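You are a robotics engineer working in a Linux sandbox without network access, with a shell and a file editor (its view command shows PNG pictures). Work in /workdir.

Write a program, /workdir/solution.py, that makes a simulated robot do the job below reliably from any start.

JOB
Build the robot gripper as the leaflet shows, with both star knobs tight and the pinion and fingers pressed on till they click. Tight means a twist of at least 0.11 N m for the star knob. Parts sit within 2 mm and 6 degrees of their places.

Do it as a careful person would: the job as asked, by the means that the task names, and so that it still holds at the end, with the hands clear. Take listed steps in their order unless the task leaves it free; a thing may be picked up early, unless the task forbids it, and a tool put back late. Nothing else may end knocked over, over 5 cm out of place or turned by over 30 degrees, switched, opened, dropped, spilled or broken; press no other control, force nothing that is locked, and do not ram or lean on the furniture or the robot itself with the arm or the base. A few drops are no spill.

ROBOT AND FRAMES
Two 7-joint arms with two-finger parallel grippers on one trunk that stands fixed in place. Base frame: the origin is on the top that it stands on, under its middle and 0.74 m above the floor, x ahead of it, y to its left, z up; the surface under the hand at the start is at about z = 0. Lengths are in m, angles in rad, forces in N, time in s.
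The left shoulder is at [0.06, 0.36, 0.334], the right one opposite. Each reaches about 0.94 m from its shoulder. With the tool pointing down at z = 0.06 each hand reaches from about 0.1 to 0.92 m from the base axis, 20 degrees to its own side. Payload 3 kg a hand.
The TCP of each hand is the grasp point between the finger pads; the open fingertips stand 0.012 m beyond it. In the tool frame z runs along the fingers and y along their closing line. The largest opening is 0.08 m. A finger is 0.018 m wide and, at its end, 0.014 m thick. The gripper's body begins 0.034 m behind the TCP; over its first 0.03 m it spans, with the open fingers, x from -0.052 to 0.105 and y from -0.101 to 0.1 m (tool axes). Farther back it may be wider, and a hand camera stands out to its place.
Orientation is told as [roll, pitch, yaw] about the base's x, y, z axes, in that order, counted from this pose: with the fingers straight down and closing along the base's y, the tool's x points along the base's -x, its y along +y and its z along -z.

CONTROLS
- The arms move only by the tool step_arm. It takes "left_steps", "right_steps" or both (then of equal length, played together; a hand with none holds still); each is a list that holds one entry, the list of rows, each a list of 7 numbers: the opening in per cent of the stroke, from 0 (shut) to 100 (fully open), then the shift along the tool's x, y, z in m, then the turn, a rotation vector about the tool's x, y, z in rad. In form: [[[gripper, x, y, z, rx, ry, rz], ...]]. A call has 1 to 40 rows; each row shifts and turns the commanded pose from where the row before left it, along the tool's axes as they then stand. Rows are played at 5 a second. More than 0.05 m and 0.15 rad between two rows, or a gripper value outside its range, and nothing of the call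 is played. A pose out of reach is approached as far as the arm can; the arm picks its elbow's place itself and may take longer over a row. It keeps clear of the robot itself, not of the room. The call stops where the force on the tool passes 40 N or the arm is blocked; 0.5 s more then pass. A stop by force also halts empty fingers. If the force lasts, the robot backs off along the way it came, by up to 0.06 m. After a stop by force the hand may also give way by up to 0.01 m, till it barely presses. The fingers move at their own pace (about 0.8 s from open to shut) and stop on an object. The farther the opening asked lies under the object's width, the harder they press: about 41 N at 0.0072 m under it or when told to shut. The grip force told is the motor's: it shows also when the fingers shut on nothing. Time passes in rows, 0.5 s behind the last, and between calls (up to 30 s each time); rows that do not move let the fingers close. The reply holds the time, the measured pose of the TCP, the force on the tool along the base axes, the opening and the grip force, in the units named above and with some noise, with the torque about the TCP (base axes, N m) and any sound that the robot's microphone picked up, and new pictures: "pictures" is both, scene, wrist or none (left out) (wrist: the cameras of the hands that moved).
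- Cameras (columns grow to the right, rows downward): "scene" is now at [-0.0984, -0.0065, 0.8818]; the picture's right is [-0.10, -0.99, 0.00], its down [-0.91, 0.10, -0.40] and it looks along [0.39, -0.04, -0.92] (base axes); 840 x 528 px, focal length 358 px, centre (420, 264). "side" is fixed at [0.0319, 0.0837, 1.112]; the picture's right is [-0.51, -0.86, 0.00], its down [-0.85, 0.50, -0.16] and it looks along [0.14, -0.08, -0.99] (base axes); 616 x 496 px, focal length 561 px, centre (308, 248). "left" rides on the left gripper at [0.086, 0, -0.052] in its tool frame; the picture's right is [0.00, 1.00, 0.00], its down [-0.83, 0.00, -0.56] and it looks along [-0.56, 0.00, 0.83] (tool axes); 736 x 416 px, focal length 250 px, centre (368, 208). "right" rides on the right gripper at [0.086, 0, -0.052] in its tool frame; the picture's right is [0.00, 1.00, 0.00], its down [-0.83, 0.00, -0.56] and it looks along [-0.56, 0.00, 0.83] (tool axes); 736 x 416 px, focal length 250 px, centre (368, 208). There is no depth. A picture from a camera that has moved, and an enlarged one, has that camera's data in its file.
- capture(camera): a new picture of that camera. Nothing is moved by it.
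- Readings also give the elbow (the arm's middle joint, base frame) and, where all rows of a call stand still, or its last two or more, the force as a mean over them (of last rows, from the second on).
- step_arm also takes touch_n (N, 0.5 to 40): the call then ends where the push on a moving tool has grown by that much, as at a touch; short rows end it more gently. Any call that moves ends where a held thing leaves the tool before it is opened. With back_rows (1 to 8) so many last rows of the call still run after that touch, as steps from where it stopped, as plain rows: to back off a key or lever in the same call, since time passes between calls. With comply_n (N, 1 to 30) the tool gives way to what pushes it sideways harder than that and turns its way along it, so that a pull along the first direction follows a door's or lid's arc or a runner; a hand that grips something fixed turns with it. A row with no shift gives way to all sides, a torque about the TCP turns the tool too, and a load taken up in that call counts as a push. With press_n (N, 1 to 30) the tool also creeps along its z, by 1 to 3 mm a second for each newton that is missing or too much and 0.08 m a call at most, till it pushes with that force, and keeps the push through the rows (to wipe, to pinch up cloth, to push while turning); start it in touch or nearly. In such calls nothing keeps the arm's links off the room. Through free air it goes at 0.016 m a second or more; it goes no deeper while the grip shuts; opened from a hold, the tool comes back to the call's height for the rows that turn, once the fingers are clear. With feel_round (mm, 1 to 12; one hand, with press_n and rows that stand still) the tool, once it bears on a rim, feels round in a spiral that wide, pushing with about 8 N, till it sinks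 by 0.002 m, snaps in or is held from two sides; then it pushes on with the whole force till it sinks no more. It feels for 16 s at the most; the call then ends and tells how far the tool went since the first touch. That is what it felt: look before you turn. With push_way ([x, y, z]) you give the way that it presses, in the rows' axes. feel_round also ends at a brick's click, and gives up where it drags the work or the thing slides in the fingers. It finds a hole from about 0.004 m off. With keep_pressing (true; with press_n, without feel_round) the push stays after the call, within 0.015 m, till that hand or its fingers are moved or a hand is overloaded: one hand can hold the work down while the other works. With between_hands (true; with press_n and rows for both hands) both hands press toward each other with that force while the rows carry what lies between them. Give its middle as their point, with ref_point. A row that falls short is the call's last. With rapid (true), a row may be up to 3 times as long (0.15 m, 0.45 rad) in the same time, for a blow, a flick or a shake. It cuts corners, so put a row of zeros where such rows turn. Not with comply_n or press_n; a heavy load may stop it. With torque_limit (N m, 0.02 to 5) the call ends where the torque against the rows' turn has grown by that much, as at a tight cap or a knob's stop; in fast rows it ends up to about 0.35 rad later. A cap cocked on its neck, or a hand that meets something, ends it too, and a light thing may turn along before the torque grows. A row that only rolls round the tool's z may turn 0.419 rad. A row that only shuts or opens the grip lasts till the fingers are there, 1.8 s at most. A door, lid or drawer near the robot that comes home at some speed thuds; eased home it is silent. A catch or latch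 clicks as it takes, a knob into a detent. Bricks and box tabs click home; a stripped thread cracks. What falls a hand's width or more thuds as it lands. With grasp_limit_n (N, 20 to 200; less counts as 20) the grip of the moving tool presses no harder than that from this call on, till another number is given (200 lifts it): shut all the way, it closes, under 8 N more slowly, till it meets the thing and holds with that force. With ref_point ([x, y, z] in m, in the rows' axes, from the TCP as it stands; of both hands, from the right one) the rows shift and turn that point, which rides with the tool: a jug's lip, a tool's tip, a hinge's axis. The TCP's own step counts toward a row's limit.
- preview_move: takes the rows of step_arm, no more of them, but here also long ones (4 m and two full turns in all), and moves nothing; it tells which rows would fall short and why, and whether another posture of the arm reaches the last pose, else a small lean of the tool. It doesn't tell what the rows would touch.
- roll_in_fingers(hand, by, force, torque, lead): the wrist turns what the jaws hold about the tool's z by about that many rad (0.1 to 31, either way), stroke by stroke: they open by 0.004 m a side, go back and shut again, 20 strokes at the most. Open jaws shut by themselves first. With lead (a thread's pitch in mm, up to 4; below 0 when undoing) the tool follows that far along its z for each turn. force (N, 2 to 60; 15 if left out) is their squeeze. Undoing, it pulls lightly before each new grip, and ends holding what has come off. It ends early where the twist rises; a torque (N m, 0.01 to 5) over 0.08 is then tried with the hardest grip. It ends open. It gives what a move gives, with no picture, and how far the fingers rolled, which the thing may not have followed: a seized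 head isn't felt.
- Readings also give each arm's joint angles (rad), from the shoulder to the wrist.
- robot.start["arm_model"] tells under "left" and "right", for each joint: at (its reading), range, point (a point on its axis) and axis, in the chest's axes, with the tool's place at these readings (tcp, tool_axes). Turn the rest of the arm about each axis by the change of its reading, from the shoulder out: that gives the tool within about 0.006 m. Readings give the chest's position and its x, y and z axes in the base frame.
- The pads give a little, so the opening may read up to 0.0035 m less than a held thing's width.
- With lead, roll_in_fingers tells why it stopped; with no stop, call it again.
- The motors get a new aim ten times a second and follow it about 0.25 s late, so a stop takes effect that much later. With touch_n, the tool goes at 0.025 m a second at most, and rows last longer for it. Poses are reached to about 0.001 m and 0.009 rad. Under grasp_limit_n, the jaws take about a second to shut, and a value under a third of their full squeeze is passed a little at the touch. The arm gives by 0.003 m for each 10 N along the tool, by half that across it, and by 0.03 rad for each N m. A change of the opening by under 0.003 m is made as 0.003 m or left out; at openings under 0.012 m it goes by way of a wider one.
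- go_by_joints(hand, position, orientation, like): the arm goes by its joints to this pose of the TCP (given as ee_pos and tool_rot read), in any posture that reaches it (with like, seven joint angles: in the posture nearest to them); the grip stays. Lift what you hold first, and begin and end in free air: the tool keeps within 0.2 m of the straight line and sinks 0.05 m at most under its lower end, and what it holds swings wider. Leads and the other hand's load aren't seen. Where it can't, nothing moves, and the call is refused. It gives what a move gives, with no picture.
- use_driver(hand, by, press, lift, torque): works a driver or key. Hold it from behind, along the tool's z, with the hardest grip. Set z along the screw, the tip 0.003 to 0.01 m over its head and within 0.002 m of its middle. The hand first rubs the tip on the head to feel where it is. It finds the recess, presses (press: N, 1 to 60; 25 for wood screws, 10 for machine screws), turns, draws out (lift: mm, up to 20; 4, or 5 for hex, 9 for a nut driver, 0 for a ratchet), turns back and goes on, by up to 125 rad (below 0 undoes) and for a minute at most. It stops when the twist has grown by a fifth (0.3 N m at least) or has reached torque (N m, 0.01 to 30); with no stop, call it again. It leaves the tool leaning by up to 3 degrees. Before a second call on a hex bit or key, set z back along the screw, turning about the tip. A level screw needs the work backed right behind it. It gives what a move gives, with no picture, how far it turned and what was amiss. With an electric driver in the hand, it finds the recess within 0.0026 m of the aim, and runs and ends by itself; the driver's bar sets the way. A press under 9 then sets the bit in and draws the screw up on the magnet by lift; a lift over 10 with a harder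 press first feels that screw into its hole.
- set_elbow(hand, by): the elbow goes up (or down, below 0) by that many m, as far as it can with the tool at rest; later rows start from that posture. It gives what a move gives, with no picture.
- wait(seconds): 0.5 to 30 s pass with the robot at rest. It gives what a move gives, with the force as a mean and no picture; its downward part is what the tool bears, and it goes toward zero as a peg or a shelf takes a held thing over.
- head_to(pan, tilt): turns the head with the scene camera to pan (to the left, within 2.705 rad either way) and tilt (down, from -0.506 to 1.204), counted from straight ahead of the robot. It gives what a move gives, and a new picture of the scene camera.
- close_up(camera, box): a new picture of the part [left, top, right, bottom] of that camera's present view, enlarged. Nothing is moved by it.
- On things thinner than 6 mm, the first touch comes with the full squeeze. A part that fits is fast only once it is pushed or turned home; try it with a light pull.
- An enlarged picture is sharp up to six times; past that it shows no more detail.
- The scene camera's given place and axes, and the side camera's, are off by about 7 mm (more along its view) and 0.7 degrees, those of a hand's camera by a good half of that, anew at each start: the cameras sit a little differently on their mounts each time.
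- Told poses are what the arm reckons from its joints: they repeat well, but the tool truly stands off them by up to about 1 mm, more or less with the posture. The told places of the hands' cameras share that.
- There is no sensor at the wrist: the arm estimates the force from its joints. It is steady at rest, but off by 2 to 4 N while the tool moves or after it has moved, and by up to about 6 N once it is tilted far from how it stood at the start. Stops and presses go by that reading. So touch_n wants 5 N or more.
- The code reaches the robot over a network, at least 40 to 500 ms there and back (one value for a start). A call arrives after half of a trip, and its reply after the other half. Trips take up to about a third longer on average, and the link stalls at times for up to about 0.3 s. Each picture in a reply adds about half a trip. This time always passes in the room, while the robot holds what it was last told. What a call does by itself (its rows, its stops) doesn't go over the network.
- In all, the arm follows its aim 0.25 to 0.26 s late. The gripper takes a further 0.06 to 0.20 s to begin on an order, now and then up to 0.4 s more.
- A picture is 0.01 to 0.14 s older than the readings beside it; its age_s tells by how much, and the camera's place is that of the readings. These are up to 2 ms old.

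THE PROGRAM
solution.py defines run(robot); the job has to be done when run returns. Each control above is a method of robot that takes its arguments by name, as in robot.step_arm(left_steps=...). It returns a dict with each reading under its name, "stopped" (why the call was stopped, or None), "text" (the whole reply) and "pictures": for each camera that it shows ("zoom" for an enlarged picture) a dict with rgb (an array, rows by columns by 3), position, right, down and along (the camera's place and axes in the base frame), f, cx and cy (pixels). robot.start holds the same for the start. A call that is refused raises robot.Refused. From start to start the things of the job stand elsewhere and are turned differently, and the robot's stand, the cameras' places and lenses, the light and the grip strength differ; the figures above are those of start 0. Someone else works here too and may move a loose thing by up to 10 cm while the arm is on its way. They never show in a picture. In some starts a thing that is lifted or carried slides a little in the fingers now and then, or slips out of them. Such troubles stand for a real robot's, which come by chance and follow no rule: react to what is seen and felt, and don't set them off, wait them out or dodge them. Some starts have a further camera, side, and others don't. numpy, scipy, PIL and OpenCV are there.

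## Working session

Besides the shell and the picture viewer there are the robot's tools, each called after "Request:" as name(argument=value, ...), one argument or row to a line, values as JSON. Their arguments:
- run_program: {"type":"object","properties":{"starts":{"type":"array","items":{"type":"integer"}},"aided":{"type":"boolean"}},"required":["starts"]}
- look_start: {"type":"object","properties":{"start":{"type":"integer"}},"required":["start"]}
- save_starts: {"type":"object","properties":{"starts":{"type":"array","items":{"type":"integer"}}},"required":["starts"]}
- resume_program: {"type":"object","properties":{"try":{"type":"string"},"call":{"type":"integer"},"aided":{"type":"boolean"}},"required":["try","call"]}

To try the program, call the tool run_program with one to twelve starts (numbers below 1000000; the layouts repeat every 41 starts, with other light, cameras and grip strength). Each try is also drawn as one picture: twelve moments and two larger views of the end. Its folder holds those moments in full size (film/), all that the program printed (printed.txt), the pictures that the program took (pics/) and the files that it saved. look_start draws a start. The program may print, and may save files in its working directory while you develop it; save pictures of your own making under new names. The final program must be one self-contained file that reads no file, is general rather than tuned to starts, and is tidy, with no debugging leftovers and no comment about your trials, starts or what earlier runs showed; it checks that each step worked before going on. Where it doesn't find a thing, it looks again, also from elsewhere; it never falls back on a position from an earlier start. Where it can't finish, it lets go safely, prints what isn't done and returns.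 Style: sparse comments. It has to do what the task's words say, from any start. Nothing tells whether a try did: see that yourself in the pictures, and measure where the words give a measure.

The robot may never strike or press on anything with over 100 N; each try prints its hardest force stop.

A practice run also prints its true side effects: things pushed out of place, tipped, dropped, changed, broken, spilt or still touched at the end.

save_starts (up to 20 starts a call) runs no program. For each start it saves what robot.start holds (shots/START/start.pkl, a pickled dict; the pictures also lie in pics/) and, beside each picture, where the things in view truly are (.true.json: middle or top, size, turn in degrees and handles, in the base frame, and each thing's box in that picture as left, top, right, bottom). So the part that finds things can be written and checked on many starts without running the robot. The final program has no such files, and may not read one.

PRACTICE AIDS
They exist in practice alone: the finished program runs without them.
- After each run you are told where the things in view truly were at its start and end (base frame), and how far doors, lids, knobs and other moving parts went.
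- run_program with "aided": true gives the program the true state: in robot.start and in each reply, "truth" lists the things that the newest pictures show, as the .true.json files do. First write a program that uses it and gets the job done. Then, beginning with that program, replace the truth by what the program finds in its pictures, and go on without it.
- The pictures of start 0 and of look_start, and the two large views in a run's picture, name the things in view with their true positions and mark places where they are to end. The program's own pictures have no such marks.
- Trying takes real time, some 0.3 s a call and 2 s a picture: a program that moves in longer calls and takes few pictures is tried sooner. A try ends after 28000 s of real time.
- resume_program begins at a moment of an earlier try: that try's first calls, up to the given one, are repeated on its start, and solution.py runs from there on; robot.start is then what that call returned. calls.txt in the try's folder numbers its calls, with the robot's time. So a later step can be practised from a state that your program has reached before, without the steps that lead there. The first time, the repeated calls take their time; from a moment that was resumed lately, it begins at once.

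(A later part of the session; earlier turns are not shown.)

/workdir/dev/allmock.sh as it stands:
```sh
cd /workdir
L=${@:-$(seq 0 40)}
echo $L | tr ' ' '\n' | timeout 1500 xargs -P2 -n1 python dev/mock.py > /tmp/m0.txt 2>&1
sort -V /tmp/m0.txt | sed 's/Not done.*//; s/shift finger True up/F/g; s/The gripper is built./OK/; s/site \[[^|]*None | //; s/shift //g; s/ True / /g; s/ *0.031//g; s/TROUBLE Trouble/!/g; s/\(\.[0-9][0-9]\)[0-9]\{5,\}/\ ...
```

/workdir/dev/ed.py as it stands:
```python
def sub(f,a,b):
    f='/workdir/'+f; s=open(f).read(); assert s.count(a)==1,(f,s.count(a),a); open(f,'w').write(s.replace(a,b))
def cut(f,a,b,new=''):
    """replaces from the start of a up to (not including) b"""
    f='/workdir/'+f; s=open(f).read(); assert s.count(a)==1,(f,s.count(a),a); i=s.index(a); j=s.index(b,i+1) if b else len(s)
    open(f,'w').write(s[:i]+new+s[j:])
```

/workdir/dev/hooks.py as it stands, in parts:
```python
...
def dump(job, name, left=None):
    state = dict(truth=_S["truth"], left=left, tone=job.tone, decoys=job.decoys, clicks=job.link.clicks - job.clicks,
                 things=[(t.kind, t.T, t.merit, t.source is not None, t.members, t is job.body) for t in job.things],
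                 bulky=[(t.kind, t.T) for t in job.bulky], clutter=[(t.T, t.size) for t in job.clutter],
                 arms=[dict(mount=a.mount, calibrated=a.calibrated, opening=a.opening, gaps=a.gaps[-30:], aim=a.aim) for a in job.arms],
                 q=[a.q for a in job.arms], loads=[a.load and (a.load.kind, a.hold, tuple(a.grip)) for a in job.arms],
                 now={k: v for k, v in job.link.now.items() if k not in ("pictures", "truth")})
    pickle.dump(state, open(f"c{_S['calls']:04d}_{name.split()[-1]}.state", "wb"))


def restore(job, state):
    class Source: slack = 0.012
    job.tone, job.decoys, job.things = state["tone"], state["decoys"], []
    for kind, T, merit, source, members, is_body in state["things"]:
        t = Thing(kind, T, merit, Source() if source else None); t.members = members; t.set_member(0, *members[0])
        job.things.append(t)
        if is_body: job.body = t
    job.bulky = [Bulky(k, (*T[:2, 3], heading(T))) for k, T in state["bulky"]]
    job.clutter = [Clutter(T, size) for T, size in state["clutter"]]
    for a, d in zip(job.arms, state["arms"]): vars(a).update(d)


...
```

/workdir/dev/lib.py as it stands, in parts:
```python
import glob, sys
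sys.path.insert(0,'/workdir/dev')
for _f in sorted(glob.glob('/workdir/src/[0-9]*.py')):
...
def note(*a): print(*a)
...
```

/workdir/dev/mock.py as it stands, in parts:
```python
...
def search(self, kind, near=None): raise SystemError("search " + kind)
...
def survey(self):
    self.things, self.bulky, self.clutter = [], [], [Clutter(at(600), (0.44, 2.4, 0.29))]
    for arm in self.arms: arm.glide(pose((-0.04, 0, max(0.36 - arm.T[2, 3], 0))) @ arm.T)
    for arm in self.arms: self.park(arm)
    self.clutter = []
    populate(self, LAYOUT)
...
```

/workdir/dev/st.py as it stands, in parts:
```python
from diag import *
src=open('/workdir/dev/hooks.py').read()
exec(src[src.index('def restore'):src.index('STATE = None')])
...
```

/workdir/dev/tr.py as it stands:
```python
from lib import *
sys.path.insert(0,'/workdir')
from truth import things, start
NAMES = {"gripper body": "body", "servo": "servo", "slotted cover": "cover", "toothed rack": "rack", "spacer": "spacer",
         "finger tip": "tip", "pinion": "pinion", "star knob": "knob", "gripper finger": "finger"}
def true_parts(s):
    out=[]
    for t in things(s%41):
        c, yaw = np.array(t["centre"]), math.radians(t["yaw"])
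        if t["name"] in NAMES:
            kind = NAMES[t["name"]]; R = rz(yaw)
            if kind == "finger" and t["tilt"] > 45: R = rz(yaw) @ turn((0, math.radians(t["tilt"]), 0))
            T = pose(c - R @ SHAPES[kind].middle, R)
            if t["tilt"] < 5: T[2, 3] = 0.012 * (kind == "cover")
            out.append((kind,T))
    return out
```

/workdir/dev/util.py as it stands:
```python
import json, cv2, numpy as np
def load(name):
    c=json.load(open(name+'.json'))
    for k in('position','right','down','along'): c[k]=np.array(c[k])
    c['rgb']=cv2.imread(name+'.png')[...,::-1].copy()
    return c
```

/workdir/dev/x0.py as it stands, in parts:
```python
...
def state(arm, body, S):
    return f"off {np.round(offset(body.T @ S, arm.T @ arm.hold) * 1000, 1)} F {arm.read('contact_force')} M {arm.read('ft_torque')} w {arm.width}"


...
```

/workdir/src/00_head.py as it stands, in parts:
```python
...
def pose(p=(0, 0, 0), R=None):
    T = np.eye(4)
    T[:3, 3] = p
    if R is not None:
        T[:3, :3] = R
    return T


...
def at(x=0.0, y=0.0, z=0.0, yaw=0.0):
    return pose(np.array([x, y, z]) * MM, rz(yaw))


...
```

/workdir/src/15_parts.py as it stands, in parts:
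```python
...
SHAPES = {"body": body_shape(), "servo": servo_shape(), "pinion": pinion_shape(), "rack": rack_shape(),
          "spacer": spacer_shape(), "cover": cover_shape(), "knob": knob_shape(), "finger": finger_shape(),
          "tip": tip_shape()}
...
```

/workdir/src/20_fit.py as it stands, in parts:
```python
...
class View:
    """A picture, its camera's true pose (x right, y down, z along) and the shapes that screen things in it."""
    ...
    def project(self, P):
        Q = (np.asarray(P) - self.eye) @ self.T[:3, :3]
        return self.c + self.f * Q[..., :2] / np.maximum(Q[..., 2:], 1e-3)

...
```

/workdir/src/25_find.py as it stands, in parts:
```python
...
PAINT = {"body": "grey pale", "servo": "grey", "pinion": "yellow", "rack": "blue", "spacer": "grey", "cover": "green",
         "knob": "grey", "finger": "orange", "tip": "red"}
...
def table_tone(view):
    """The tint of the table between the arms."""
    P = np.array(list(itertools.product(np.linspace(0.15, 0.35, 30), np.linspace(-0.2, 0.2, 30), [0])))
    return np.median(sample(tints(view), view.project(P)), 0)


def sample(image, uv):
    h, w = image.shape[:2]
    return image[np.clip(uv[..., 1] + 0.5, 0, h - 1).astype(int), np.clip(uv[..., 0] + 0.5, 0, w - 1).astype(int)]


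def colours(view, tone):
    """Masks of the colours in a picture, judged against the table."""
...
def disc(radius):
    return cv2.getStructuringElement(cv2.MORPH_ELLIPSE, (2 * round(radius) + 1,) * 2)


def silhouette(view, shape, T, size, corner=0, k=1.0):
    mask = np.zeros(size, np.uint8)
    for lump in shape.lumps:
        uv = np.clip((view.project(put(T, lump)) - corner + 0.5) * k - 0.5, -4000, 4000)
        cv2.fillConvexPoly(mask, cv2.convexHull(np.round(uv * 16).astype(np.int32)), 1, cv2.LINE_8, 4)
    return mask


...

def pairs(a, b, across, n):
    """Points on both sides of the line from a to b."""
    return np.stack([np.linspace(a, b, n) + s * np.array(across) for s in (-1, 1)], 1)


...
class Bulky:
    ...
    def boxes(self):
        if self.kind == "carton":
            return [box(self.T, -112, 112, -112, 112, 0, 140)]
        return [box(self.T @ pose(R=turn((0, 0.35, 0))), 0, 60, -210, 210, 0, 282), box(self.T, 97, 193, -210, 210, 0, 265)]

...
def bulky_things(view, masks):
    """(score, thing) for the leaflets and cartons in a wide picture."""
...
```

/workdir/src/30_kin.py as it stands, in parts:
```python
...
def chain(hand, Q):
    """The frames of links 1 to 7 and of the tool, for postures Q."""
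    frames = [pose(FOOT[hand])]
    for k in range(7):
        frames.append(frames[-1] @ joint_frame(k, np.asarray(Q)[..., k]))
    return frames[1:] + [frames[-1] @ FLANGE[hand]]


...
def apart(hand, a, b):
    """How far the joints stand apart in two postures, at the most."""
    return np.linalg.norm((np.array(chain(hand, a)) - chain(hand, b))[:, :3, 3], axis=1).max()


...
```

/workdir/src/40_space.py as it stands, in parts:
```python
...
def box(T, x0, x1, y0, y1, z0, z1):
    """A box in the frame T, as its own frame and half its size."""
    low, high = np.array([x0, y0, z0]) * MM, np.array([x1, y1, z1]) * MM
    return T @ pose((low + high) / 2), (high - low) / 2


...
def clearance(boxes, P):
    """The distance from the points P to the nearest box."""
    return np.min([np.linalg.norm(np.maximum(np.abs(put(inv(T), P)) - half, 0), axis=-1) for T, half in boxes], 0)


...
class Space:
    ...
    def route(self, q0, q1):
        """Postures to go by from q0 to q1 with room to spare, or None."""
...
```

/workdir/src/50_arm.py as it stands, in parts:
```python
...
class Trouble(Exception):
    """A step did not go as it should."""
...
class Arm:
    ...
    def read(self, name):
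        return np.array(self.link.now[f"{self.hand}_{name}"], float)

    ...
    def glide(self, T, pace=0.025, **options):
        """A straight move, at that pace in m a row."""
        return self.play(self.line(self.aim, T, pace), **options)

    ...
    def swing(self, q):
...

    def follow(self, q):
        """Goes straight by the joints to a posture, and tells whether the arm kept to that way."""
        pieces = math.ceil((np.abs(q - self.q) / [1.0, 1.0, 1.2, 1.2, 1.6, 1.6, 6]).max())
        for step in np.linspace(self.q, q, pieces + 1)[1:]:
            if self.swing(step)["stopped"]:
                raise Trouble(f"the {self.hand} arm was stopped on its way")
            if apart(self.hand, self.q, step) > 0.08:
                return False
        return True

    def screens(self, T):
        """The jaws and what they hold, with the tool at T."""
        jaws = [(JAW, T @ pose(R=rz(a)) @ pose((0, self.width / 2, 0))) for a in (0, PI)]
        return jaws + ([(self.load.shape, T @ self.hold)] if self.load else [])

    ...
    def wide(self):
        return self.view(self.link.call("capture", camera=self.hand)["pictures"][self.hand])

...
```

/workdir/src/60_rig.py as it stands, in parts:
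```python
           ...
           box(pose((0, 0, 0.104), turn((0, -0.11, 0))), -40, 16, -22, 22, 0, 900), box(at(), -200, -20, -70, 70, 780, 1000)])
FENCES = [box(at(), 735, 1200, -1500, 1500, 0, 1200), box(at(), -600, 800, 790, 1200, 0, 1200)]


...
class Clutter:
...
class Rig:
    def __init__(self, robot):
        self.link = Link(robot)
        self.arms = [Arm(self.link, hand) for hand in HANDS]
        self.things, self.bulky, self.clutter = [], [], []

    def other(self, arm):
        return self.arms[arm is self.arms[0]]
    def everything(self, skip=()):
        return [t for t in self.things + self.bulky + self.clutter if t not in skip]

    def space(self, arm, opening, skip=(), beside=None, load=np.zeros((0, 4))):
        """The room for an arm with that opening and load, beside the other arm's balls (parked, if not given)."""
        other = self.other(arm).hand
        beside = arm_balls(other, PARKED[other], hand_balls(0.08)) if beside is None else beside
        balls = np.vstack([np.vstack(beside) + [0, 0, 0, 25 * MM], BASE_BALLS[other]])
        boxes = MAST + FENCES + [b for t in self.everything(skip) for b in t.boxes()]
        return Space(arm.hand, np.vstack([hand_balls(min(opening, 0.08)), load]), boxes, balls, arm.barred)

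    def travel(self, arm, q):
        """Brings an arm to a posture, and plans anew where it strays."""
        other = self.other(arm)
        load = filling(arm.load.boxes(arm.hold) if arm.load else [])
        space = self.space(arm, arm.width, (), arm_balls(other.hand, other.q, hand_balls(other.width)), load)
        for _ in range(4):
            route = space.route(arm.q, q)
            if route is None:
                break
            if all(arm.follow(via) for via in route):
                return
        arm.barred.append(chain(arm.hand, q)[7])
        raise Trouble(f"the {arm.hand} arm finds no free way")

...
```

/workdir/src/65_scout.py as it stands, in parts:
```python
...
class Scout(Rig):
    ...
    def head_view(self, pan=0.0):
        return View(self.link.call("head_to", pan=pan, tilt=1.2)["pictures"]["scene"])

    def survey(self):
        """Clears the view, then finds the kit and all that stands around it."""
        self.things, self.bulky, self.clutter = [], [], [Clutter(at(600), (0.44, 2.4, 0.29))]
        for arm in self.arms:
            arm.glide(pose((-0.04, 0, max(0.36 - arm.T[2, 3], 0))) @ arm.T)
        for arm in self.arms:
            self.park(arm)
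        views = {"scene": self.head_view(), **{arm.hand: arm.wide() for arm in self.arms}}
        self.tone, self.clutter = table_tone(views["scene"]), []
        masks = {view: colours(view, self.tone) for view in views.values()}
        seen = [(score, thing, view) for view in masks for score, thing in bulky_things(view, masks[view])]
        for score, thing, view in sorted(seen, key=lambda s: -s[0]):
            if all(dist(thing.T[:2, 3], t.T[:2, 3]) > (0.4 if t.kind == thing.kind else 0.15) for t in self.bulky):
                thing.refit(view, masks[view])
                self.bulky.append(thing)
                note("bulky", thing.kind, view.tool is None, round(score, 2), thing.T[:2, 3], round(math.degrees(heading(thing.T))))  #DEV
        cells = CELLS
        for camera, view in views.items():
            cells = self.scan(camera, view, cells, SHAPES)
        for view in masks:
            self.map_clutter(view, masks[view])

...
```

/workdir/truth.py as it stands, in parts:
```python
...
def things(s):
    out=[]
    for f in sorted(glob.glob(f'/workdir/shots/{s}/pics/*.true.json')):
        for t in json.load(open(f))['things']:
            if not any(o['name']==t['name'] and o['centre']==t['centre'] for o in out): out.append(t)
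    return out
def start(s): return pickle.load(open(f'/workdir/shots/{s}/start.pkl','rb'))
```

```bash
cd /workdir; cat > /tmp/e1.py <<'EOF'
import sys; sys.path.insert(0,'/workdir/dev')
from ed import *
sub('src/25_find.py', '''def pairs(a, b, across, n):''', '''def far_edge(view, masks):
    """How far ahead the table ends and the wall begins."""
    xs, found = np.arange(0.4, 1.0, 0.004), []
    for y in np.arange(-0.5, 0.61, 0.025):
        uv = view.project(np.c_[xs, y + 0 * xs, 0 * xs])
        wood, grey = sample(masks["wood"], uv), sample(masks["grey"], uv)
        found += [xs[k] for k in range(3, len(xs) - 8) if wood[k - 3:k].all() and grey[k + 1:k + 8].all()][-1:]
    found = np.array(found)
    agreed = [x for x in found if (np.abs(found - x) < 0.015).sum() > 5]
    return np.median(found[np.abs(found - max(agreed)) < 0.03]) if agreed else 0.6


def pairs(a, b, across, n):''')
sub('src/60_rig.py', '''FENCES = [box(at(), 735, 1200, -1500, 1500, 0, 1200), box(at(), -600, 800, 790, 1200, 0, 1200)]
''', '''FENCE = box(at(), -600, 800, 790, 1200, 0, 1200)
''')
sub('src/60_rig.py', '''        self.things, self.bulky, self.clutter = [], [], []

''', '''        self.things, self.bulky, self.clutter, self.walls = [], [], [], []

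''')
sub('src/60_rig.py', "self.things + self.bulky + self.clutter if t not in skip", "self.things + self.bulky + self.clutter + self.walls if t not in skip")
sub('src/60_rig.py', "MAST + FENCES + [b", "MAST + [FENCE] + [b")
sub('src/65_scout.py', '''        self.things, self.bulky, self.clutter = [], [], [Clutter(at(600), (0.44, 2.4, 0.29))]
        for arm in self.arms:
''', '''        self.things, self.bulky, self.clutter = [], [], [Clutter(at(600), (0.44, 2.4, 0.29))]
        self.map_wall()
        for arm in self.arms:
''')
sub('src/65_scout.py', '''        views = {"scene": self.head_view(), **{arm.hand: arm.wide() for arm in self.arms}}
        self.tone, self.clutter = table_tone(views["scene"]), []
        masks = {view: colours(view, self.tone) for view in views.values()}
        seen = [(score, thing, view) for view in masks for score, thing in bulky_things(view, masks[view])]
''', '''        views, self.clutter = {"scene": self.map_wall(), **{arm.hand: arm.wide() for arm in self.arms}}, []
        masks = {view: colours(view, self.tone) for view in views.values()}
        seen = [(score, thing, view) for view in masks for score, thing in bulky_things(view, masks[view])
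                if clearance(self.walls[0].boxes(), thing.T[:3, 3]) > 0.06]
''')
sub('src/65_scout.py', '''    def survey(self):
''', '''    def map_wall(self):
        """Measures the table's tint and its far edge, and gives the picture."""
        view = self.head_view()
        self.tone = table_tone(view)
        self.walls = [Clutter(pose((far_edge(view, colours(view, self.tone)) + 0.24, 0, 0)), (0.5, 3, 1.2), view)]
        note("wall", self.walls[0].T[0, 3] - 0.25)  #DEV
        return view

    def survey(self):
''')
EOF
python /tmp/e1.py; cat > /tmp/t3.py <<'EOF'
import sys
sys.path.insert(0,'/workdir/dev')
from lib import *
from tr import things,start
out=[]
for L in list(range(43))+[82]:
    st=start(L); v=View(st['pictures']['scene']); m=colours(v,table_tone(v))
    T=things(L); 
    # error of the scene camera as seen on a true thing
    mx=max(t['centre'][0] for t in T if t['name'] in ('gripper body','servo','slotted cover','toothed rack','spacer','finger tip','pinion','star knob','gripper finger'))
    out.append(f"{L}:{far_edge(v,m):.3f}/{mx:.2f}")
print(' '.join(out))
EOF
python /tmp/t3.py; cat shots/28/pics/000_scene.true.json | head -c 600
```

```text
0:0.744/0.42 1:0.732/0.49 2:0.724/0.46 3:0.612/0.39 4:0.708/0.50 5:0.736/0.50 6:0.668/0.38 7:0.728/0.46 8:0.740/0.44 9:0.692/0.43 10:0.712/0.43 11:0.712/0.48 12:0.744/0.48 13:0.684/0.48 14:0.664/0.43 15:0.676/0.42 16:0.732/0.43 17:0.708/0.43 18:0.732/0.57 19:0.712/0.49 20:0.760/0.46 21:0.704/0.50 22:0.688/0.38 23:0.748/0.47 24:0.728/0.43 25:0.704/0.42 26:0.720/0.49 27:0.740/0.51 28:0.600/0.40 29:0.724/0.53 30:0.716/0.46 31:0.756/0.49 32:0.708/0.47 33:0.740/0.45 34:0.740/0.50 35:0.764/0.50 36:0.696/0.49 37:0.676/0.38 38:0.720/0.42 39:0.712/0.47 40:0.732/0.43 41:0.724/0.42 42:0.732/0.49 82:0.720/0.42
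{"time_s": 0.0, "things": [{"name": "gripper body", "centre": [0.304, 0.157, 0.03], "size": [0.148, 0.056, 0.06], "yaw": 73.0, "tilt": 0, "foot_top_z": [0.0, 0.06], "box": [325, 210, 390, 251]}, {"name": "servo", "centre": [0.112, 0.025, 0.021], "size": [0.054, 0.02, 0.041], "yaw": -21.0, "tilt": 0, "foot_top_z": [0.0, 0.041], "box": [401, 297, 417, 320]}, {"name": "slotted cover", "centre": [0.321, -0.235, 0.015], "size": [0.148, 0.056, 0.005], "yaw": -91.0, "tilt": 0, "foot_top_z": [0.012, 0.017], "box": [490, 218, 552, 242]}, {"name": "toothed rack", "centre": [0.401, 0.183, 0.018], "size":
```

```bash
cd /workdir; cat > /tmp/e1.py <<'EOF'
import sys; sys.path.insert(0,'/workdir/dev')
from ed import *
cut('src/50_arm.py','    def follow(self, q):','    def screens(self, T):','''    def follow(self, route):
        """Goes straight by the joints through these postures, and tells whether the arm kept to that way."""
        for q in route:
            way = np.linspace(self.q, q, math.ceil((np.abs(q - self.q) / [1.0, 1.0, 1.2, 1.2, 1.6, 1.6, 6]).max()) + 1)
            for before, step in zip(way, way[1:]):
                if self.swing(step)["stopped"]:
                    self.barred.append(chain(self.hand, route[-1])[7])
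                    self.swing(before)
                    raise Trouble(f"the {self.hand} arm was stopped on its way")
                if apart(self.hand, self.q, step) > 0.08:
                    return False
        return True

''')
sub('src/60_rig.py','if all(arm.follow(via) for via in route):','if arm.follow(route):')
sub('src/65_scout.py','''        self.walls = [Clutter(pose((far_edge(view, colours(view, self.tone)) + 0.24, 0, 0)), (0.5, 3, 1.2), view)]
''','''        self.walls = [Clutter(pose((far_edge(view, colours(view, self.tone)) + 0.23, 0, 0)), (0.5, 3, 1.2), view)]
''')
sub('dev/hooks.py',"bulky=[(t.kind, t.T) for t in job.bulky],","bulky=[(t.kind, t.T) for t in job.bulky], walls=[(t.T, t.size) for t in job.walls],")
sub('dev/hooks.py',"    for a, d in zip(job.arms","    job.walls = [Clutter(T, size) for T, size in state.get('walls', [(pose((0.985, 0, 0)), (0.5, 3, 1.2))])]\n    for a, d in zip(job.arms")
sub('dev/mock.py',"""    for arm in self.arms: arm.glide(pose((-0.04""","""    v = View(start(LAYOUT)['pictures']['scene'])
    self.walls = [Clutter(pose((far_edge(v, colours(v, table_tone(v))) + 0.23, 0, 0)), (0.5, 3, 1.2))]
    for arm in self.arms: arm.glide(pose((-0.04""")
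EOF
python /tmp/e1.py; (bash dev/allmock.sh 3 28 6 13 14 15 22 37 9 36 > /tmp/mock1.txt 2>&1 &) ; lg(){ awk -v a=$2 -v b=$3 '{n=substr($1,2)+0} n>=a && n<=b' runs/$1/log.txt | grep -v "stops so far: [0-9]*, the hardest at [0-9]* N$" | cut -c1-200; }; lg 032_start72 670 730 | head -90
```

```text
[670 t1644]    rows 13 miss [ 0.4  0.3  0.7  2.  -0.  -1.1] F [0.  0.4 1.2] w 0.0331
[671 t1644]   low 0.76 [-0.3 -0.2  0.   0.   0.   6.2] joint [-0.2 -0.  -0.1  0.   0.   1.8]
[672 t1646]    rows 2 miss [ 0.6  0.3  0.6  2.  -0.  -1.1] F [0.3 0.3 0.8] w 0.0202
[673 t1646]   shut tip 0.0202 0.68 [0.  0.5 0.  0.  0.  3.9] hold [0.2 0.3 0.3 2.9 0.6 3.5]
[674 t1647]    rows 3 miss [ 0.2  0.1  0.5  2.  -0.  -1.1] F [-0.1  1.5 -0.9] w 0.0202
[675 t1650]    swing right [ 0.5  -0.16  0.5  -2.7   0.13  2.59  0.16] miss 0.012 0.5 
[676 t1651]    swing right [ 0.46  0.04  0.57 -2.47 -0.04  2.5   0.3 ] miss 0.048 0.7 
[677 t1652]    rows 1 miss [-0.   0.6  0.5  3.  -3.   0.3] F [1.1 0.6 0.2] w 0.0202
[678 t1652]    rows 1 miss [ 0.2  0.4  0.4  3.  -3.   0.3] F [1.2 0.7 0.3] w 0.0202
[678 t1652] DROP tip [ 34.1   0.7 173.8]
[679 t1654]       > step_arm {} heard: thud
[679 t1654]    rows 2 miss [ 0.2  0.4  0.5  3.  -3.   0.3] F [1.1 0.8 0.3] w 0.032
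[680 t1655]    rows 2 miss [ 0.3 -0.  -0.7  0.   0.   0. ] F [ 1.3  1.  -1.1] w 0.032
[681 t1656]    rows 2 miss [-0.1  0.   0.1  0.   0.   0. ] F [ 1.2  1.  -1.1] w 0.0281
[682 t1657]    rows 3 miss [-0.1 -0.7  0.6 -2.   1.  -0. ] F [1.1 0.6 0. ] w 0.0281
[683 t1658]    swing right [ 0.83  0.08  0.23 -2.35 -0.03  2.43  0.3 ] miss 0.026 0.3 
[684 t1660]    rows 2 miss [ 0.3 -0.   0.1 -0.  -4.  -0.2] F [-0.4  0.4  0.4] w 0.0799
[685 t1660] identify body right [np.float64(0.44)] [-0.1  0.1 -1.1] up [0. 0. 1.] z -2.1
[685 t1660]   member tip 0.29 [ 3.9 -1.7 -1.1  0.   0.  22.1]
[686 t1665]    swing right [ 0.7  -0.09  0.37 -2.55  0.05  2.47 -1.85] miss 0.097 0.5 
[687 t1665] identify body right [np.float64(0.4)] [-0.4 -0.1  0.4] up [0. 0. 1.] z -1.7
[687 t1665]   member tip 0.3 [-2.5 -1.4 -4.1  0.   0.  22.2]
[687 t1665] ## fitting a tip
[688 t1670]    swing right [ 0.05 -0.27  0.14 -2.45  0.02  1.94 -0.52] miss 0.025 0.2 
[689 t1672]    swing right [-0.7  -0.45  0.   -2.35  0.    1.4   0.8 ] miss 0.047 0.6 
[690 t1675]    swing left [-0.17 -0.05 -0.13 -2.34  0.11  2.03 -0.25] miss 0.055 0.8 
[691 t1677]    swing left [-1.01  0.36 -0.29 -2.32  0.22  2.66  0.3 ] miss 0.023 0.6 
[692 t1677] identify tip left [np.float64(0.67), np.float64(0.66)] [-1.4  0.3 -0.1] up [0. 0. 1.] z -0.1
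[693 t1682]    rows 16 miss [ 0.6 -0.3  0.6  2.   4.  -2.2] F [-0.9  0.   2.6] w 0.0259
[694 t1682]   low 0.8 [-0.2  0.3  0.   0.   0.  -3.9] joint [0.1 0.3 0.1 0.  0.  0.2]
[695 t1683]    rows 2 miss [ 0.2  0.4  0.4  2.   2.  -2.2] F [-0.3  0.   2.5] w 0.014
[696 t1683]   shut tip 0.014 0.58 [-0.9 -0.2  0.   0.   0.  13.2] hold [ 0.  -0.3  0.7  2.6  1.  10.6]
[697 t1685]    rows 4 miss [ 0.9 -0.4 -0.   2.   2.  -2.2] F [-0.3  0.7  2.1] w 0.014
[698 t1687]    swing left [-0.94 -0.05 -0.06 -2.58 -0.    2.53  1.4 ] miss 0.039 0.6 
[699 t1689]    rows 3 miss [-0.5 -0.3  0.  -0.   0.  -3.1] F [-1.6  1.3  2.7] w 0.014
[700 t1689]    rows 1 miss [-0.7  0.1 -0.1 -0.   0.  -1.1] F [-1.7  1.   2.7] w 0.014
[700 t1689] DROP tip [ 26.3 -10.9 174.2]
[701 t1691]    rows 2 miss [-0.7  0.1  0.  -0.   0.  -3.1] F [-1.7  1.1  2.8] w 0.0259
[702 t1692]    rows 2 miss [ 0.9  0.2 -0.7  0.   0.   2. ] F [-2.1 -0.7  1.8] w 0.0259
[702 t1692] TROUBLE Lost('the tip was dropped') 
[703 t1693]    swing left [-0.71 -0.23 -0.27 -2.65 -0.1   2.43  1.45] miss 0.01 0.6 
[704 t1694]    rows 2 miss [ 0.3  0.1  0.5 -0.   0.   0.6] F [-2.6  0.6  1.7] w 0.0799
[705 t1694]   sight tip 0.42 [534, 309]
[706 t1699]    swing left [-0.73 -0.16 -0.22 -2.59 -0.05  2.43 -0.65] miss 0.016 1.0 
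[707 t1699]   sight tip 0.55 [248, 118]
[707 t1699]   stray 534 248 gap 144.6 [-77.   13.3 110.5]
[707 t1699]   stray 534 118 gap 0.7 [-170.8    8.2    8.5]
[707 t1699]   stray 309 248 gap 0.8 [-68.7 128.3   7.5]
[707 t1699]   stray 309 118 gap 48.1 [-52.9  41.1 110.5]
[707 t1699] search tip [0.316 0.045 0.   ]
[708 t1702]    swing left [-0.69 -0.34 -0.2  -2.69 -0.1   2.35 -0.55] miss 0.017 0.8 
[710 t1702]   seen tip 0.8 [ 0.176 -0.046  0.007] up [1. 0. 0.] -106
[710 t1702]   seen tip 0.78 [ 0.294 -0.15   0.007] up [1. 0. 0.] -111
[711 t1702]   seen tip 0.81 [ 0.176 -0.046  0.007] up [1. 0. 0.] -106
[711 t1702]   shift tip 103 241 6 [np.float64(8.1), np.float64(8.2), np.float64(9.6), np.float64(8.1), np.float64(8.7)]
[712 t1714]    rows 2 miss [-0.  -0.6  0.4  2.   0.   1.8] F [-1.9 -0.1  1.3] w 0.0324
[713 t1716]    swing left [-1.09  0.51 -0.09 -2.02  0.31  2.31 -0.25] miss 0.033 0.9 
[714 t1716] identify tip left [np.float64(0.92), np.float64(0.92)] [-1.  -0.7 -0. ] up [1. 0. 0.] z 7.3
[715 t1721]    rows 13 miss [-0.1  0.1 -0.  -2.   1.2 -0.1] F [-1.6  0.5  1.9] w 0.0324
[716 t1721]   low 0.78 [ 0.2  0.2  0.   0.   0.  -0.7] joint [-0.  -0.2 -0.5  0.   0.  -1.1]
[717 t1722]    rows 2 miss [-0.1  0.1  0.1 -1.4  0.2 -2.1] F [-1.6  0.4  1.9] w 0.0198
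[718 t1722]   shut tip 0.0198 0.74 [ 0.   0.1 -0.  -0.4  0.  -0. ] hold [-0.2 -0.2  0.1 -2.6 -0.8  2.4]
[719 t1724]    rows 3 miss [-0.3  0.1  0.5 -1.4  1.2 -2.1] F [-1.8  1.4  0.8] w 0.0198
[720 t1725]    swing left [-1.07  0.57 -0.13 -1.91  0.37  2.28 -0.15] miss 0.02 0.4 
[721 t1728]    rows 12 miss [ 0.  -0.2  0.2  3.7  1.4  2.7] F [-2.1 -0.3  2. ] w 0.0198
[722 t1731]       > step_arm {'touch_n': 6} stopped in row 11 (left hand): the force on the tool changed by as much as was asked; the commanded pose now lies on the row's line, as far along as the too
[722 t1731]    rows 11 miss [ 0.9  1.1 -1.5  3.7  1.4  2.7] F [-2.8  0.1  3.5] w 0.0198
[722 t1731]   put tip [0.4 1.1 0.4 3.7 1.4 2.7] height -0.3 [-2.8  0.1  3.5]
[723 t1732]    rows 2 miss [-0.2 -1.3  0.2 -0.5  0.   1.9] F [-2.2  1.   2.3] w 0.0328
[724 t1733]    rows 3 miss [ 0.4  0.2 -0.2  0.5 -2.  -1.9] F [-1.   0.4  1.2] w 0.0328
[724 t1733]   shift tip 103 228 5 [np.float64(10.7), np.float64(10.3), np.float64(10.2), np.float64(11.7), np.float64(11.1)]
[725 t1738]    swing left [-0.83  0.25 -0.34 -2.27  0.41  2.12 -0.4 ] miss 0.007 0.4 
[726 t1739]    swing left [-0.99  0.31 -0.36 -2.36  0.4   2.22 -0.6 ] miss 0.011 0.2 
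[727 t1739] identify tip left [np.float64(0.91), np.float64(0.91)] [0.5 0.4 0.1] up [1. 0. 0.] z 7.4
[728 t1744]    rows 13 miss [-0.4 -0.5  0.2 -4.1  1.7  4.4] F [-2.3 -0.8  1.9] w 0.0328
[729 t1744]   low 0.77 [ 0.   0.2  0.   0.   0.  -0.2] joint [-0.1 -0.1 -0.4  0.   0.  -0.1]
[730 t1745]    rows 2 miss [-0.2 -0.2  0.3 -1.5  1.7 -1. ] F [-2.5 -0.4  1.7] w 0.0198
```

```bash
cd /workdir; cat > /tmp/t4.py <<'EOF'
import sys,glob,pickle,re,collections
sys.path.insert(0,'/workdir/dev')
from lib import *
def paint(masks,kind): return {"servo": masks["dark"] & ~masks["brown"], "knob": masks["grey"] & masks["dim"]}.get(kind, masks[PAINT[kind]])
R=collections.defaultdict(list)
for d in sorted(glob.glob('runs/03[12]_start*')):
    st=sorted(glob.glob(d+'/c*.state'))
    if len(st)<3: continue
    tone=pickle.load(open(st[2],'rb'))['tone']
    log=open(d+'/log.txt').read()
    for f in sorted(glob.glob(d+'/s*_member_*.pkl')):
        kind=f[:-4].split('_')[-1]; n=int(re.search(r'/s(\d+)_',f[5:]).group(1))
        m=re.findall(rf'\[{n} t\d+\]   member {kind} ([\d.]+) (\[.*\])',log)
        p=pickle.load(open(f,'rb')); im=cv2.imread(f[:-4]+'.jpg')[::-1,::-1,::-1].copy()
        g=(im[...,1]>200)&(im[...,0]<120)&(im[...,2]<120) if kind!='cover' else np.zeros(im.shape[:2],bool)
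        v=View(dict(rgb=im,position=p['T'][:3,3],right=p['T'][:3,0],down=p['T'][:3,1],along=p['T'][:3,2],f=p['f'],cx=p['c'][0]+.5,cy=p['c'][1]+.5))
        s=(silhouette(v,SHAPES[kind],p['poses'][0],im.shape[:2])>0)&~(cv2.dilate(g.astype(np.uint8),disc(1))>0)
        R[kind].append((round(float(paint(colours(v,tone),kind)[s].mean()),2),float(m[-1][0]) if m else -1,d[-2:]+':'+str(n)))
for k,r in R.items():
    r.sort(); print(k,len(r),'paint',r[:7],'med',r[len(r)//2][0]); r.sort(key=lambda x:x[1]); print('    qual',r[:7],'med',r[len(r)//2][1])
EOF
python /tmp/t4.py 2>&1 | cut -c1-260; cat /tmp/mock1.txt
```

```text
servo 22 paint [(0.54, 0.58, '53:91'), (0.76, 0.54, '57:155'), (0.77, 0.48, '52:141'), (0.78, 0.47, '63:100'), (0.85, 0.43, '55:132'), (0.85, 0.5, '59:84'), (0.87, 0.42, '61:152')] med 0.88
    qual [(0.88, 0.37, '62:88'), (0.9, 0.4, '64:71'), (0.87, 0.42, '61:152'), (0.92, 0.42, '65:99'), (0.85, 0.43, '55:132'), (0.91, 0.43, '43:102'), (0.87, 0.44, '68:187')] med 0.47
pinion 23 paint [(0.55, 0.6, '71:85'), (0.59, 0.66, '48:102'), (0.59, 0.7, '43:215'), (0.6, 0.49, '72:153'), (0.6, 0.53, '52:195'), (0.6, 0.59, '61:178'), (0.61, 0.56, '65:123')] med 0.62
    qual [(0.6, 0.49, '72:153'), (0.62, 0.52, '62:161'), (0.6, 0.53, '52:195'), (0.63, 0.54, '59:111'), (0.63, 0.55, '63:134'), (0.64, 0.55, '55:161'), (0.61, 0.56, '65:123')] med 0.6
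rack 101 paint [(0.06, 0.36, '72:526'), (0.06, 0.43, '71:576'), (0.06, 0.48, '43:653'), (0.06, 0.55, '43:635'), (0.07, 0.38, '55:590'), (0.07, 0.41, '45:529'), (0.07, 0.48, '48:556')] med 0.56
    qual [(0.11, 0.33, '72:578'), (0.13, 0.33, '52:689'), (0.11, 0.34, '72:649'), (0.13, 0.34, '64:586'), (0.08, 0.35, '52:606'), (0.13, 0.35, '52:707'), (0.13, 0.35, '62:549')] med 0.52
spacer 40 paint [(0.22, 0.71, '85:171'), (0.3, 0.73, '85:191'), (0.39, 0.71, '58:320'), (0.4, 0.7, '57:254'), (0.41, 0.53, '52:308'), (0.41, 0.69, '55:257'), (0.42, 0.63, '53:219')] med 0.52
    qual [(0.54, 0.52, '71:221'), (0.41, 0.53, '52:308'), (0.51, 0.53, '43:317'), (0.44, 0.54, '63:210'), (0.53, 0.56, '55:234'), (0.45, 0.58, '59:226'), (0.54, 0.58, '63:269')] med 0.66
cover 20 paint [(0.93, 0.5, '59:244'), (0.93, 0.52, '62:280'), (0.93, 0.54, '68:605'), (0.93, 0.58, '45:220'), (0.93, 0.58, '52:344'), (0.93, 0.58, '61:303'), (0.93, 0.59, '63:290')] med 0.93
    qual [(0.93, 0.5, '59:244'), (0.93, 0.52, '62:280'), (0.93, 0.54, '68:605'), (0.94, 0.54, '72:260'), (0.93, 0.58, '45:220'), (0.93, 0.58, '52:344'), (0.93, 0.58, '61:303')] med 0.62
knob 75 paint [(0.01, 0.73, '52:438'), (0.15, 0.57, '71:407'), (0.18, 0.56, '57:426'), (0.21, 0.61, '71:263'), (0.21, 0.67, '64:403'), (0.23, 0.59, '47:234'), (0.23, 0.62, '55:411')] med 0.34
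    qual [(0.28, 0.49, '81:369'), (0.31, 0.5, '64:476'), (0.32, 0.5, '52:531'), (0.25, 0.51, '63:310'), (0.3, 0.52, '62:413'), (0.26, 0.53, '85:425'), (0.42, 0.53, '62:300')] med 0.62
finger 58 paint [(0.48, 0.7, '71:536'), (0.49, 0.48, '52:730'), (0.5, 0.62, '81:587'), (0.51, 0.42, '52:752'), (0.51, 0.42, '62:627'), (0.53, 0.32, '72:534'), (0.53, 0.5, '64:611')] med 0.6
    qual [(0.53, 0.32, '72:534'), (0.51, 0.42, '52:752'), (0.51, 0.42, '62:627'), (0.62, 0.44, '55:614'), (0.65, 0.46, '71:599'), (0.6, 0.47, '47:607'), (0.49, 0.48, '52:730')] med 0.62
tip 39 paint [(0.0, 0.29, '72:685'), (0.0, 0.3, '72:687'), (0.53, 0.54, '52:767'), (0.54, 0.56, '55:668'), (0.57, 0.5, '62:601'), (0.57, 0.51, '71:614'), (0.57, 0.6, '85:537')] med 0.65
    qual [(0.0, 0.29, '72:685'), (0.0, 0.3, '72:687'), (0.72, 0.42, '62:599'), (0.67, 0.44, '52:762'), (0.7, 0.45, '53:675'), (0.69, 0.46, '71:649'), (0.7, 0.48, '55:666')] med 0.54
```

```bash
cd /workdir; cat dev/st.py | head -40; ls runs/032_*/s*_fallen.pkl | wc -l; for s in 55 56 57 59 60 61 63 68 70 72; do echo "== $s"; grep -E "DROP|take off|stray|TROUBLE" runs/032_start$s/log.txt | cut -c1-110 | awk '!/stray/ || $7<8' | head -12; done; cat /tmp/mock1.txt
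```

```text
from diag import *
src=open('/workdir/dev/hooks.py').read()
exec(src[src.index('def restore'):src.index('STATE = None')])
def job_from(f):
    state=pickle.load(open(f,'rb')); s=int(f.split('_start')[1].split('/')[0])%41
    Fake.held={}; job=Job(Fake(s)); restore(job,state)
    for a,q in zip(job.arms,state['q']): job.link.robot.q[a.hand]=q; job.link.robot.aim[a.hand]=chain(a.hand,q)[7]; job.link.robot.w[a.hand]=state['now'][a.hand+'_grip_width']
    job.link.now=job.link.robot.reply()
    return job
def plan_picture(job,out,s=None):
    k=900; im=np.full((int(0.9*k),int(1.6*k),3),255,np.uint8)
    px=lambda P: np.c_[(0.75-P[:,1])*k,(0.75-P[:,0])*k].astype(np.int32)
    def poly(boxes,col,name=None):
        for T,h in boxes:
            C=put(T,np.array(list(itertools.product(*[(-a,a) for a in h]))))
            cv2.polylines(im,[cv2.convexHull(px(C))],True,col,1)
        if name: cv2.putText(im,name,tuple(px(C[:1])[0].tolist()),0,0.4,col,1)
    poly(MAST,(0,0,0))
    for h in HANDS:
        for b in BASE_BALLS[h]: cv2.circle(im,tuple(px(b[None,:3])[0].tolist()),int(b[3]*k),(150,150,150),1)
    for t in job.everything(): poly(t.boxes(),(0,0,255) if t.kind=='clutter' else (255,0,0) if t in job.bulky else (0,130,0),t.kind+(f"{t.size[2]*1000:.0f}" if t.kind=='clutter' else f"{t.merit:.1f}" if getattr(t,'merit',1)<1 else ''))
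    cv2.imwrite(out,im)
def explain(job,kind):
    for t in job.loose(kind):
        for a in job.arms:
            print(kind,np.round(t.middle,3),a.hand,[why(job,a,t,lifted(G,max(MM-pad_height(G,g.width),0)),g.width) for g in FITS[kind].grips for k in range(0,SPINS.get(kind,1),max(SPINS.get(kind,1)//6,1)) for G in [t.T@at(yaw=2*PI*k/SPINS.get(kind,1))@g.T]])
            from collections import Counter
            print('   regrips',Counter(why(job,a,t,lifted(G,max(MM-pad_height(G,g.width),0)),g.width) for g in regrips(kind,t.T) for k in range(SPINS.get(kind,1) if kind=='cover' else 1) for G in [t.T@at(yaw=PI*k)@g.T]).most_common(8))
if __name__=='__main__':
    job=job_from(sys.argv[1]); plan_picture(job,sys.argv[3] if len(sys.argv)>3 else '/workdir/v/p.png'); explain(job,sys.argv[2])
180
== 55
[48 t137] TROUBLE Lost('the body slipped out of the right hand') 
[78 t228] TROUBLE Lost('the body slipped out of the right hand') 
[272 t627] TROUBLE Trouble('the cover slid in the jaws') 
[556 t1650] DROP finger [  5.9  -3.4 144.2]
[558 t1652] TROUBLE Lost('the finger was dropped') 
[563 t1661]   stray 324 529 gap 4.9 [ 6.1 -5.3 71.2]
[570 t1680] take off finger [ 6.2 -9.4 71.2] 46.4 got 0.0339 miss [-0.4  0.1 -4.5]
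[659 t1852] DROP over seat tip
== 56
[143 t324] DROP rack [ 26.9 -13.2 114.1]
[145 t327] TROUBLE Lost('the rack was dropped') 
[418 t1054] DROP knob [ 26.7  -8.4 116.5]
[420 t1057] TROUBLE Lost('the knob was dropped') 
[425 t1065]   stray 144 116 gap 1.9 [25.7  3.  70.2]
[518 t1188] TROUBLE Trouble('no knob is to be seen') 
[525 t1203]   stray 212 120 gap 2.3 [25.2  3.5 69.6]
[618 t1327] TROUBLE Trouble('no knob is to be seen') 
[625 t1342]   stray 214 123 gap 2.4 [25.1  3.5 69.5]
[716 t1467] TROUBLE Trouble('no knob is to be seen') 
[723 t1482]   stray 211 120 gap 2.6 [25.   3.7 69.1]
[815 t1605] TROUBLE Trouble('no knob is to be seen') 
== 57
[42 t102]   stray 257 96 gap 0.1 [68.9 90.7  6. ]
[42 t102]   stray 186 182 gap 4.4 [130.7 -18.8   4. ]
[62 t142] DROP servo [-33.7  -5.  102.6]
[64 t145] TROUBLE Lost('the servo was dropped') 
[69 t152]   stray 242 102 gap 0.7 [68.  91.5  5.7]
[69 t152]   stray 174 119 gap 2.4 [ -2.8 114.7   3.7]
[69 t152]   stray 141 165 gap 1.9 [-53.9  83.1   3.7]
[69 t152]   stray 141 119 gap 0.6 [-13.9  57.8  78.7]
[69 t152]   stray 172 478 gap 4.4 [-163.    44.1   31.7]
[113 t249] TROUBLE Trouble('the servo slid in the jaws') 
[131 t277] TROUBLE Trouble('the servo slid in the jaws') 
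[159 t323] TROUBLE Trouble('something is in the way next to the pinion') 
== 59
[77 t161] DROP over seat servo
[166 t293] TROUBLE Trouble('the spacer slid in the jaws') 
[184 t318] TROUBLE Trouble('the spacer slid in the jaws') 
[255 t425] DROP knob [-18.1   4.  116.6]
[257 t427] TROUBLE Lost('the knob was dropped') 
[262 t434]   stray 177 179 gap 0.2 [-17.6   3.9  66.5]
[267 t445] take off knob [-17.7   3.9  66.5] 14.1 got 0.0185 miss [ 0.3 -0.2  0. ]
[384 t856] DROP knob [ 32.5   4.7 116.7]
[386 t858] TROUBLE Lost('the knob was dropped') 
[391 t865]   stray 214 180 gap 0.3 [31.4  4.9 64.8]
[484 t970] TROUBLE Trouble('no knob is to be seen') 
[490 t981]   stray 357 96 gap 0.7 [31.6  4.3 65.7]
== 60
[66 t161] DROP servo [-26.5   8.  101.8]
[68 t163] TROUBLE Lost('the servo was dropped') 
[73 t171]   stray 124 72 gap 4.2 [ -6.8 152.6  36. ]
[73 t171]   stray 1702 3036 gap 3.0 [113.7 165.4  32. ]
[109 t206] TROUBLE Trouble('no hand gets to the servo') 
[110 t206] TROUBLE Trouble('no hand gets to the servo') 
[111 t206] TROUBLE Trouble('no hand gets to the servo') 
[112 t206] TROUBLE Trouble('no hand gets to the servo') 
[113 t206] TROUBLE Trouble('no hand gets to the servo') 
[114 t206] TROUBLE Trouble('no hand gets to the servo') 
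[115 t206] TROUBLE Trouble('no hand gets to the servo') 
[116 t206] TROUBLE Trouble('no hand gets to the servo') 
== 61
[84 t216] DROP servo [ 19.7  11.9 101.6]
[86 t218] TROUBLE Lost('the servo was dropped') 
[91 t225]   stray 159 282 gap 2.4 [-5.5  1.2 32.2]
[91 t225]   stray 311 695 gap 4.9 [101.6 -29.8   4.2]
[128 t296] TROUBLE Trouble('the servo slid in the jaws') 
[321 t604] DROP over seat knob
[416 t997] DROP knob [-28.   -4.8 115.3]
[418 t1000] TROUBLE Lost('the knob was dropped') 
[423 t1007]   stray 174 111 gap 0.1 [-28.   -5.   65.1]
[515 t1119] TROUBLE Trouble('no knob is to be seen') 
[522 t1133]   stray 168 149 gap 0.5 [-28.   -4.8  65.2]
[611 t1244] TROUBLE Trouble('no knob is to be seen') 
== 63
[143 t345] TROUBLE Lost('the rack slipped out of the right hand') 
[227 t504] TROUBLE Trouble('the spacer slid in the jaws') 
[245 t538] TROUBLE Trouble('the spacer slid in the jaws') 
[394 t1043] TROUBLE Lost('the knob slipped out of the right hand') 
[443 t1155] TROUBLE Lost('the knob slipped out of the right hand') 
[475 t1234] TROUBLE Lost("the knob isn't where it was") 
[480 t1246]   stray 91 96 gap 2.3 [  96.5 -144.2   17.6]
[487 t1265] TROUBLE Lost("the knob isn't where it was") 
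[499 t1295] TROUBLE Lost("the knob isn't where it was") 
[505 t1309]   stray 100 96 gap 1.8 [  96.8 -144.6   16.7]
[599 t1475] TROUBLE Trouble('no knob is to be seen') 
[606 t1491]   stray 101 99 gap 2.4 [  96.5 -144.3   17.5]
== 68
[70 t216] TROUBLE Lost("the servo isn't where it was") 
[165 t398] TROUBLE Trouble('no servo is to be seen') 
[200 t462] DROP pinion [-10.3   5.2  99.8]
[202 t465] TROUBLE Lost('the pinion was dropped') 
[207 t473]   stray 260 183 gap 0.2 [-20.6  70.6   3.9]
[266 t584] DROP rack [  5.3   2.2 114.2]
[268 t587] TROUBLE Lost('the rack was dropped') 
[273 t596]   stray 700 523 gap 1.6 [  3.2 120.7   4.1]
[329 t724] TROUBLE Lost("the spacer isn't where it was") 
[368 t802] TROUBLE Lost("the spacer isn't where it was") 
[463 t974] TROUBLE Trouble('no spacer is to be seen') 
[469 t986] TROUBLE Lost("the spacer isn't where it was") 
== 70
[71 t172] TROUBLE Trouble('the right arm finds no free way') 
[109 t242] DROP pinion [ 8.4  4.4 99.5]
[111 t244] TROUBLE Lost('the pinion was dropped') 
[116 t251]   stray 306 331 gap 0.5 [17.6 20.8 36.7]
[214 t368] TROUBLE Trouble('no pinion is to be seen') 
[220 t379]   stray 523 305 gap 1.9 [17.8 19.7 37.4]
[315 t491] TROUBLE Trouble('no pinion is to be seen') 
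[321 t503]   stray 527 307 gap 1.1 [17.3 19.9 36. ]
[415 t616] TROUBLE Trouble('no pinion is to be seen') 
[421 t626]   stray 537 308 gap 1.2 [17.5 19.8 36.7]
[515 t737] TROUBLE Trouble('no pinion is to be seen') 
[521 t748]   stray 532 308 gap 1.1 [17.4 19.6 36.6]
== 72
[69 t158] DROP servo [ 37.7  13.1 101.8]
[71 t161] TROUBLE Lost('the servo was dropped') 
[76 t168]   stray 190 369 gap 1.1 [-131.3   32.4   11.2]
[76 t168]   stray 292 996 gap 0.4 [-10.5  -1.4  22.2]
[167 t325] DROP over seat rack
[273 t499] TROUBLE Trouble('the knob slid in the jaws') 
[490 t1305] TROUBLE Lost('the finger slipped out of the right hand') 
[529 t1380] DROP over seat finger
[595 t1502] TROUBLE Trouble("the finger doesn't go in") 
[609 t1523] TROUBLE Lost('the finger slipped out of the right hand') 
[678 t1652] DROP tip [ 34.1   0.7 173.8]
[700 t1689] DROP tip [ 26.3 -10.9 174.2]
```

```bash
cd /workdir; cat /tmp/mock1.txt; for f in runs/0[23]*/log.txt; do grep -n -B3 "slipped out" $f | grep -v "^--" | awk -v f=$f '/slipped out/{print substr(f,6,13), $0; print "      ", p; next} /> (step_arm|go_by)/{p=substr($0,1,230)}' ; done | sed 's/the commanded pose.*//; s/  */ /g' | cut -c1-220 | head -70
```

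```text
022_start9/lo 96:[69 t123] TROUBLE Lost('the servo slipped out of the left hand') 
 94-[69 t123] > step_arm {} stopped in row 3 (left hand): the held thing left the tool; 
022_start9/lo 113:[84 t154] TROUBLE Lost('the servo slipped out of the left hand') 
 111-[84 t154] > go_by_joints {'hand': 'left'} stopped (left hand): the held thing left the tool; 
022_start9/lo 259:[203 t367] TROUBLE Lost('the rack slipped out of the right hand') 
 257-[203 t367] > step_arm {} stopped in row 3 (right hand): the held thing left the tool; 
023_start25/l 205:[160 t335] TROUBLE Lost('the spacer slipped out of the right hand') 
 203-[160 t335] > go_by_joints {'hand': 'right'} stopped (right hand): the held thing left the tool; 
024_start25/l 386:[243 t500] TROUBLE Lost('the cover slipped out of the right hand') 
 384-[243 t500] > step_arm {} stops so far: 1, the hardest at 40 N | stopped in row 3 (right hand): the held thing left the tool; 
028_start9/lo 602:[584 t922] TROUBLE Lost('the knob slipped out of the right hand') 
 600-[584 t922] > step_arm {} stopped in row 4 (right hand): the held thing left the tool; 
030_start49/l 173:[132 t230] TROUBLE Lost('the rack slipped out of the left hand') 
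 171-[132 t230] > go_by_joints {'hand': 'left'} stopped (left hand): the held thing left the tool; 
031_start43/l 745:[577 t1657] TROUBLE Lost('the finger slipped out of the left hand') 
 743-[577 t1657] > step_arm {} stopped in row 3 (left hand): the held thing left the tool; 
031_start45/l 678:[513 t1381] TROUBLE Lost('the finger slipped out of the right hand') 
 676-[513 t1381] > step_arm {} stopped in row 3 (right hand): the held thing left the tool; 
031_start48/l 684:[522 t1363] TROUBLE Lost('the finger slipped out of the right hand') 
 682-[522 t1363] > go_by_joints {'hand': 'right'} stopped (right hand): the held thing left the tool; 
031_start52/l 144:[87 t177] TROUBLE Lost('the servo slipped out of the right hand') 
 142-[87 t177] > step_arm {} stopped in row 3 (right hand): the held thing left the tool; 
031_start52/l 178:[117 t231] TROUBLE Lost('the servo slipped out of the right hand') 
 176-[117 t231] > step_arm {} stopped in row 3 (right hand): the held thing left the tool; 
031_start52/l 754:[575 t1426] TROUBLE Lost('the finger slipped out of the right hand') 
 752-[575 t1426] > go_by_joints {'hand': 'right'} stopped (right hand): the held thing left the tool; 
031_start52/l 892:[673 t1624] TROUBLE Lost('the finger slipped out of the right hand') 
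 890-[673 t1624] > step_arm {} stops so far: 1, the hardest at 40 N | stopped in row 3 (right hand): the held thing left the tool; 
031_start65/l 243:[159 t266] TROUBLE Lost('the rack slipped out of the right hand') 
 241-[159 t266] > go_by_joints {'hand': 'right'} stops so far: 1, the hardest at 40 N | stopped (right hand): the held thing left the tool; 
031_start65/l 359:[225 t421] TROUBLE Lost('the rack slipped out of the right hand') 
 357-[225 t421] > step_arm {'touch_n': 10} stops so far: 1, the hardest at 40 N | stopped in row 12 (right hand): the held thing left the tool; 
031_start81/l 651:[493 t1318] TROUBLE Lost('the finger slipped out of the right hand') 
 649-[493 t1318] > step_arm {'touch_n': 10} stopped in row 4 (right hand): the held thing left the tool; 
031_start81/l 670:[508 t1348] TROUBLE Lost('the finger slipped out of the right hand') 
 668-[508 t1348] > step_arm {} stopped in row 9 (right hand): the held thing left the tool; 
032_start55/l 82:[48 t137] TROUBLE Lost('the body slipped out of the right hand') 
 80-[48 t137] > step_arm {} stopped in row 4 (right hand): the held thing left the tool; 
032_start55/l 121:[78 t228] TROUBLE Lost('the body slipped out of the right hand') 
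 119-[78 t228] > step_arm {} stopped in row 3 (right hand): the held thing left the tool; 
032_start58/l 859:[660 t1555] TROUBLE Lost('the finger slipped out of the left hand') 
 857-[660 t1555] > go_by_joints {'hand': 'left'} heard: thud | stopped (left hand): the held thing left the tool; 
032_start63/l 231:[143 t345] TROUBLE Lost('the rack slipped out of the right hand') 
 229-[143 t345] > step_arm {} stops so far: 1, the hardest at 40 N | stopped in row 3 (right hand): the held thing left the tool; 
032_start63/l 694:[394 t1043] TROUBLE Lost('the knob slipped out of the right hand') 
 692-[394 t1043] > step_arm {} heard: thud | stops so far: 1, the hardest at 40 N | stopped in row 3 (right hand): the held thing left the tool; 
032_start63/l 785:[443 t1155] TROUBLE Lost('the knob slipped out of the right hand') 
 783-[443 t1155] > go_by_joints {'hand': 'right'} stops so far: 1, the hardest at 40 N | stopped (right hand): the held thing left the tool; 
032_start72/l 676:[490 t1305] TROUBLE Lost('the finger slipped out of the right hand') 
 674-[490 t1305] > step_arm {} stopped in row 30 (right hand): the held thing left the tool; 
032_start72/l 827:[609 t1523] TROUBLE Lost('the finger slipped out of the right hand') 
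 825-[609 t1523] > step_arm {} stopped in row 3 (right hand): the held thing left the tool; 
```

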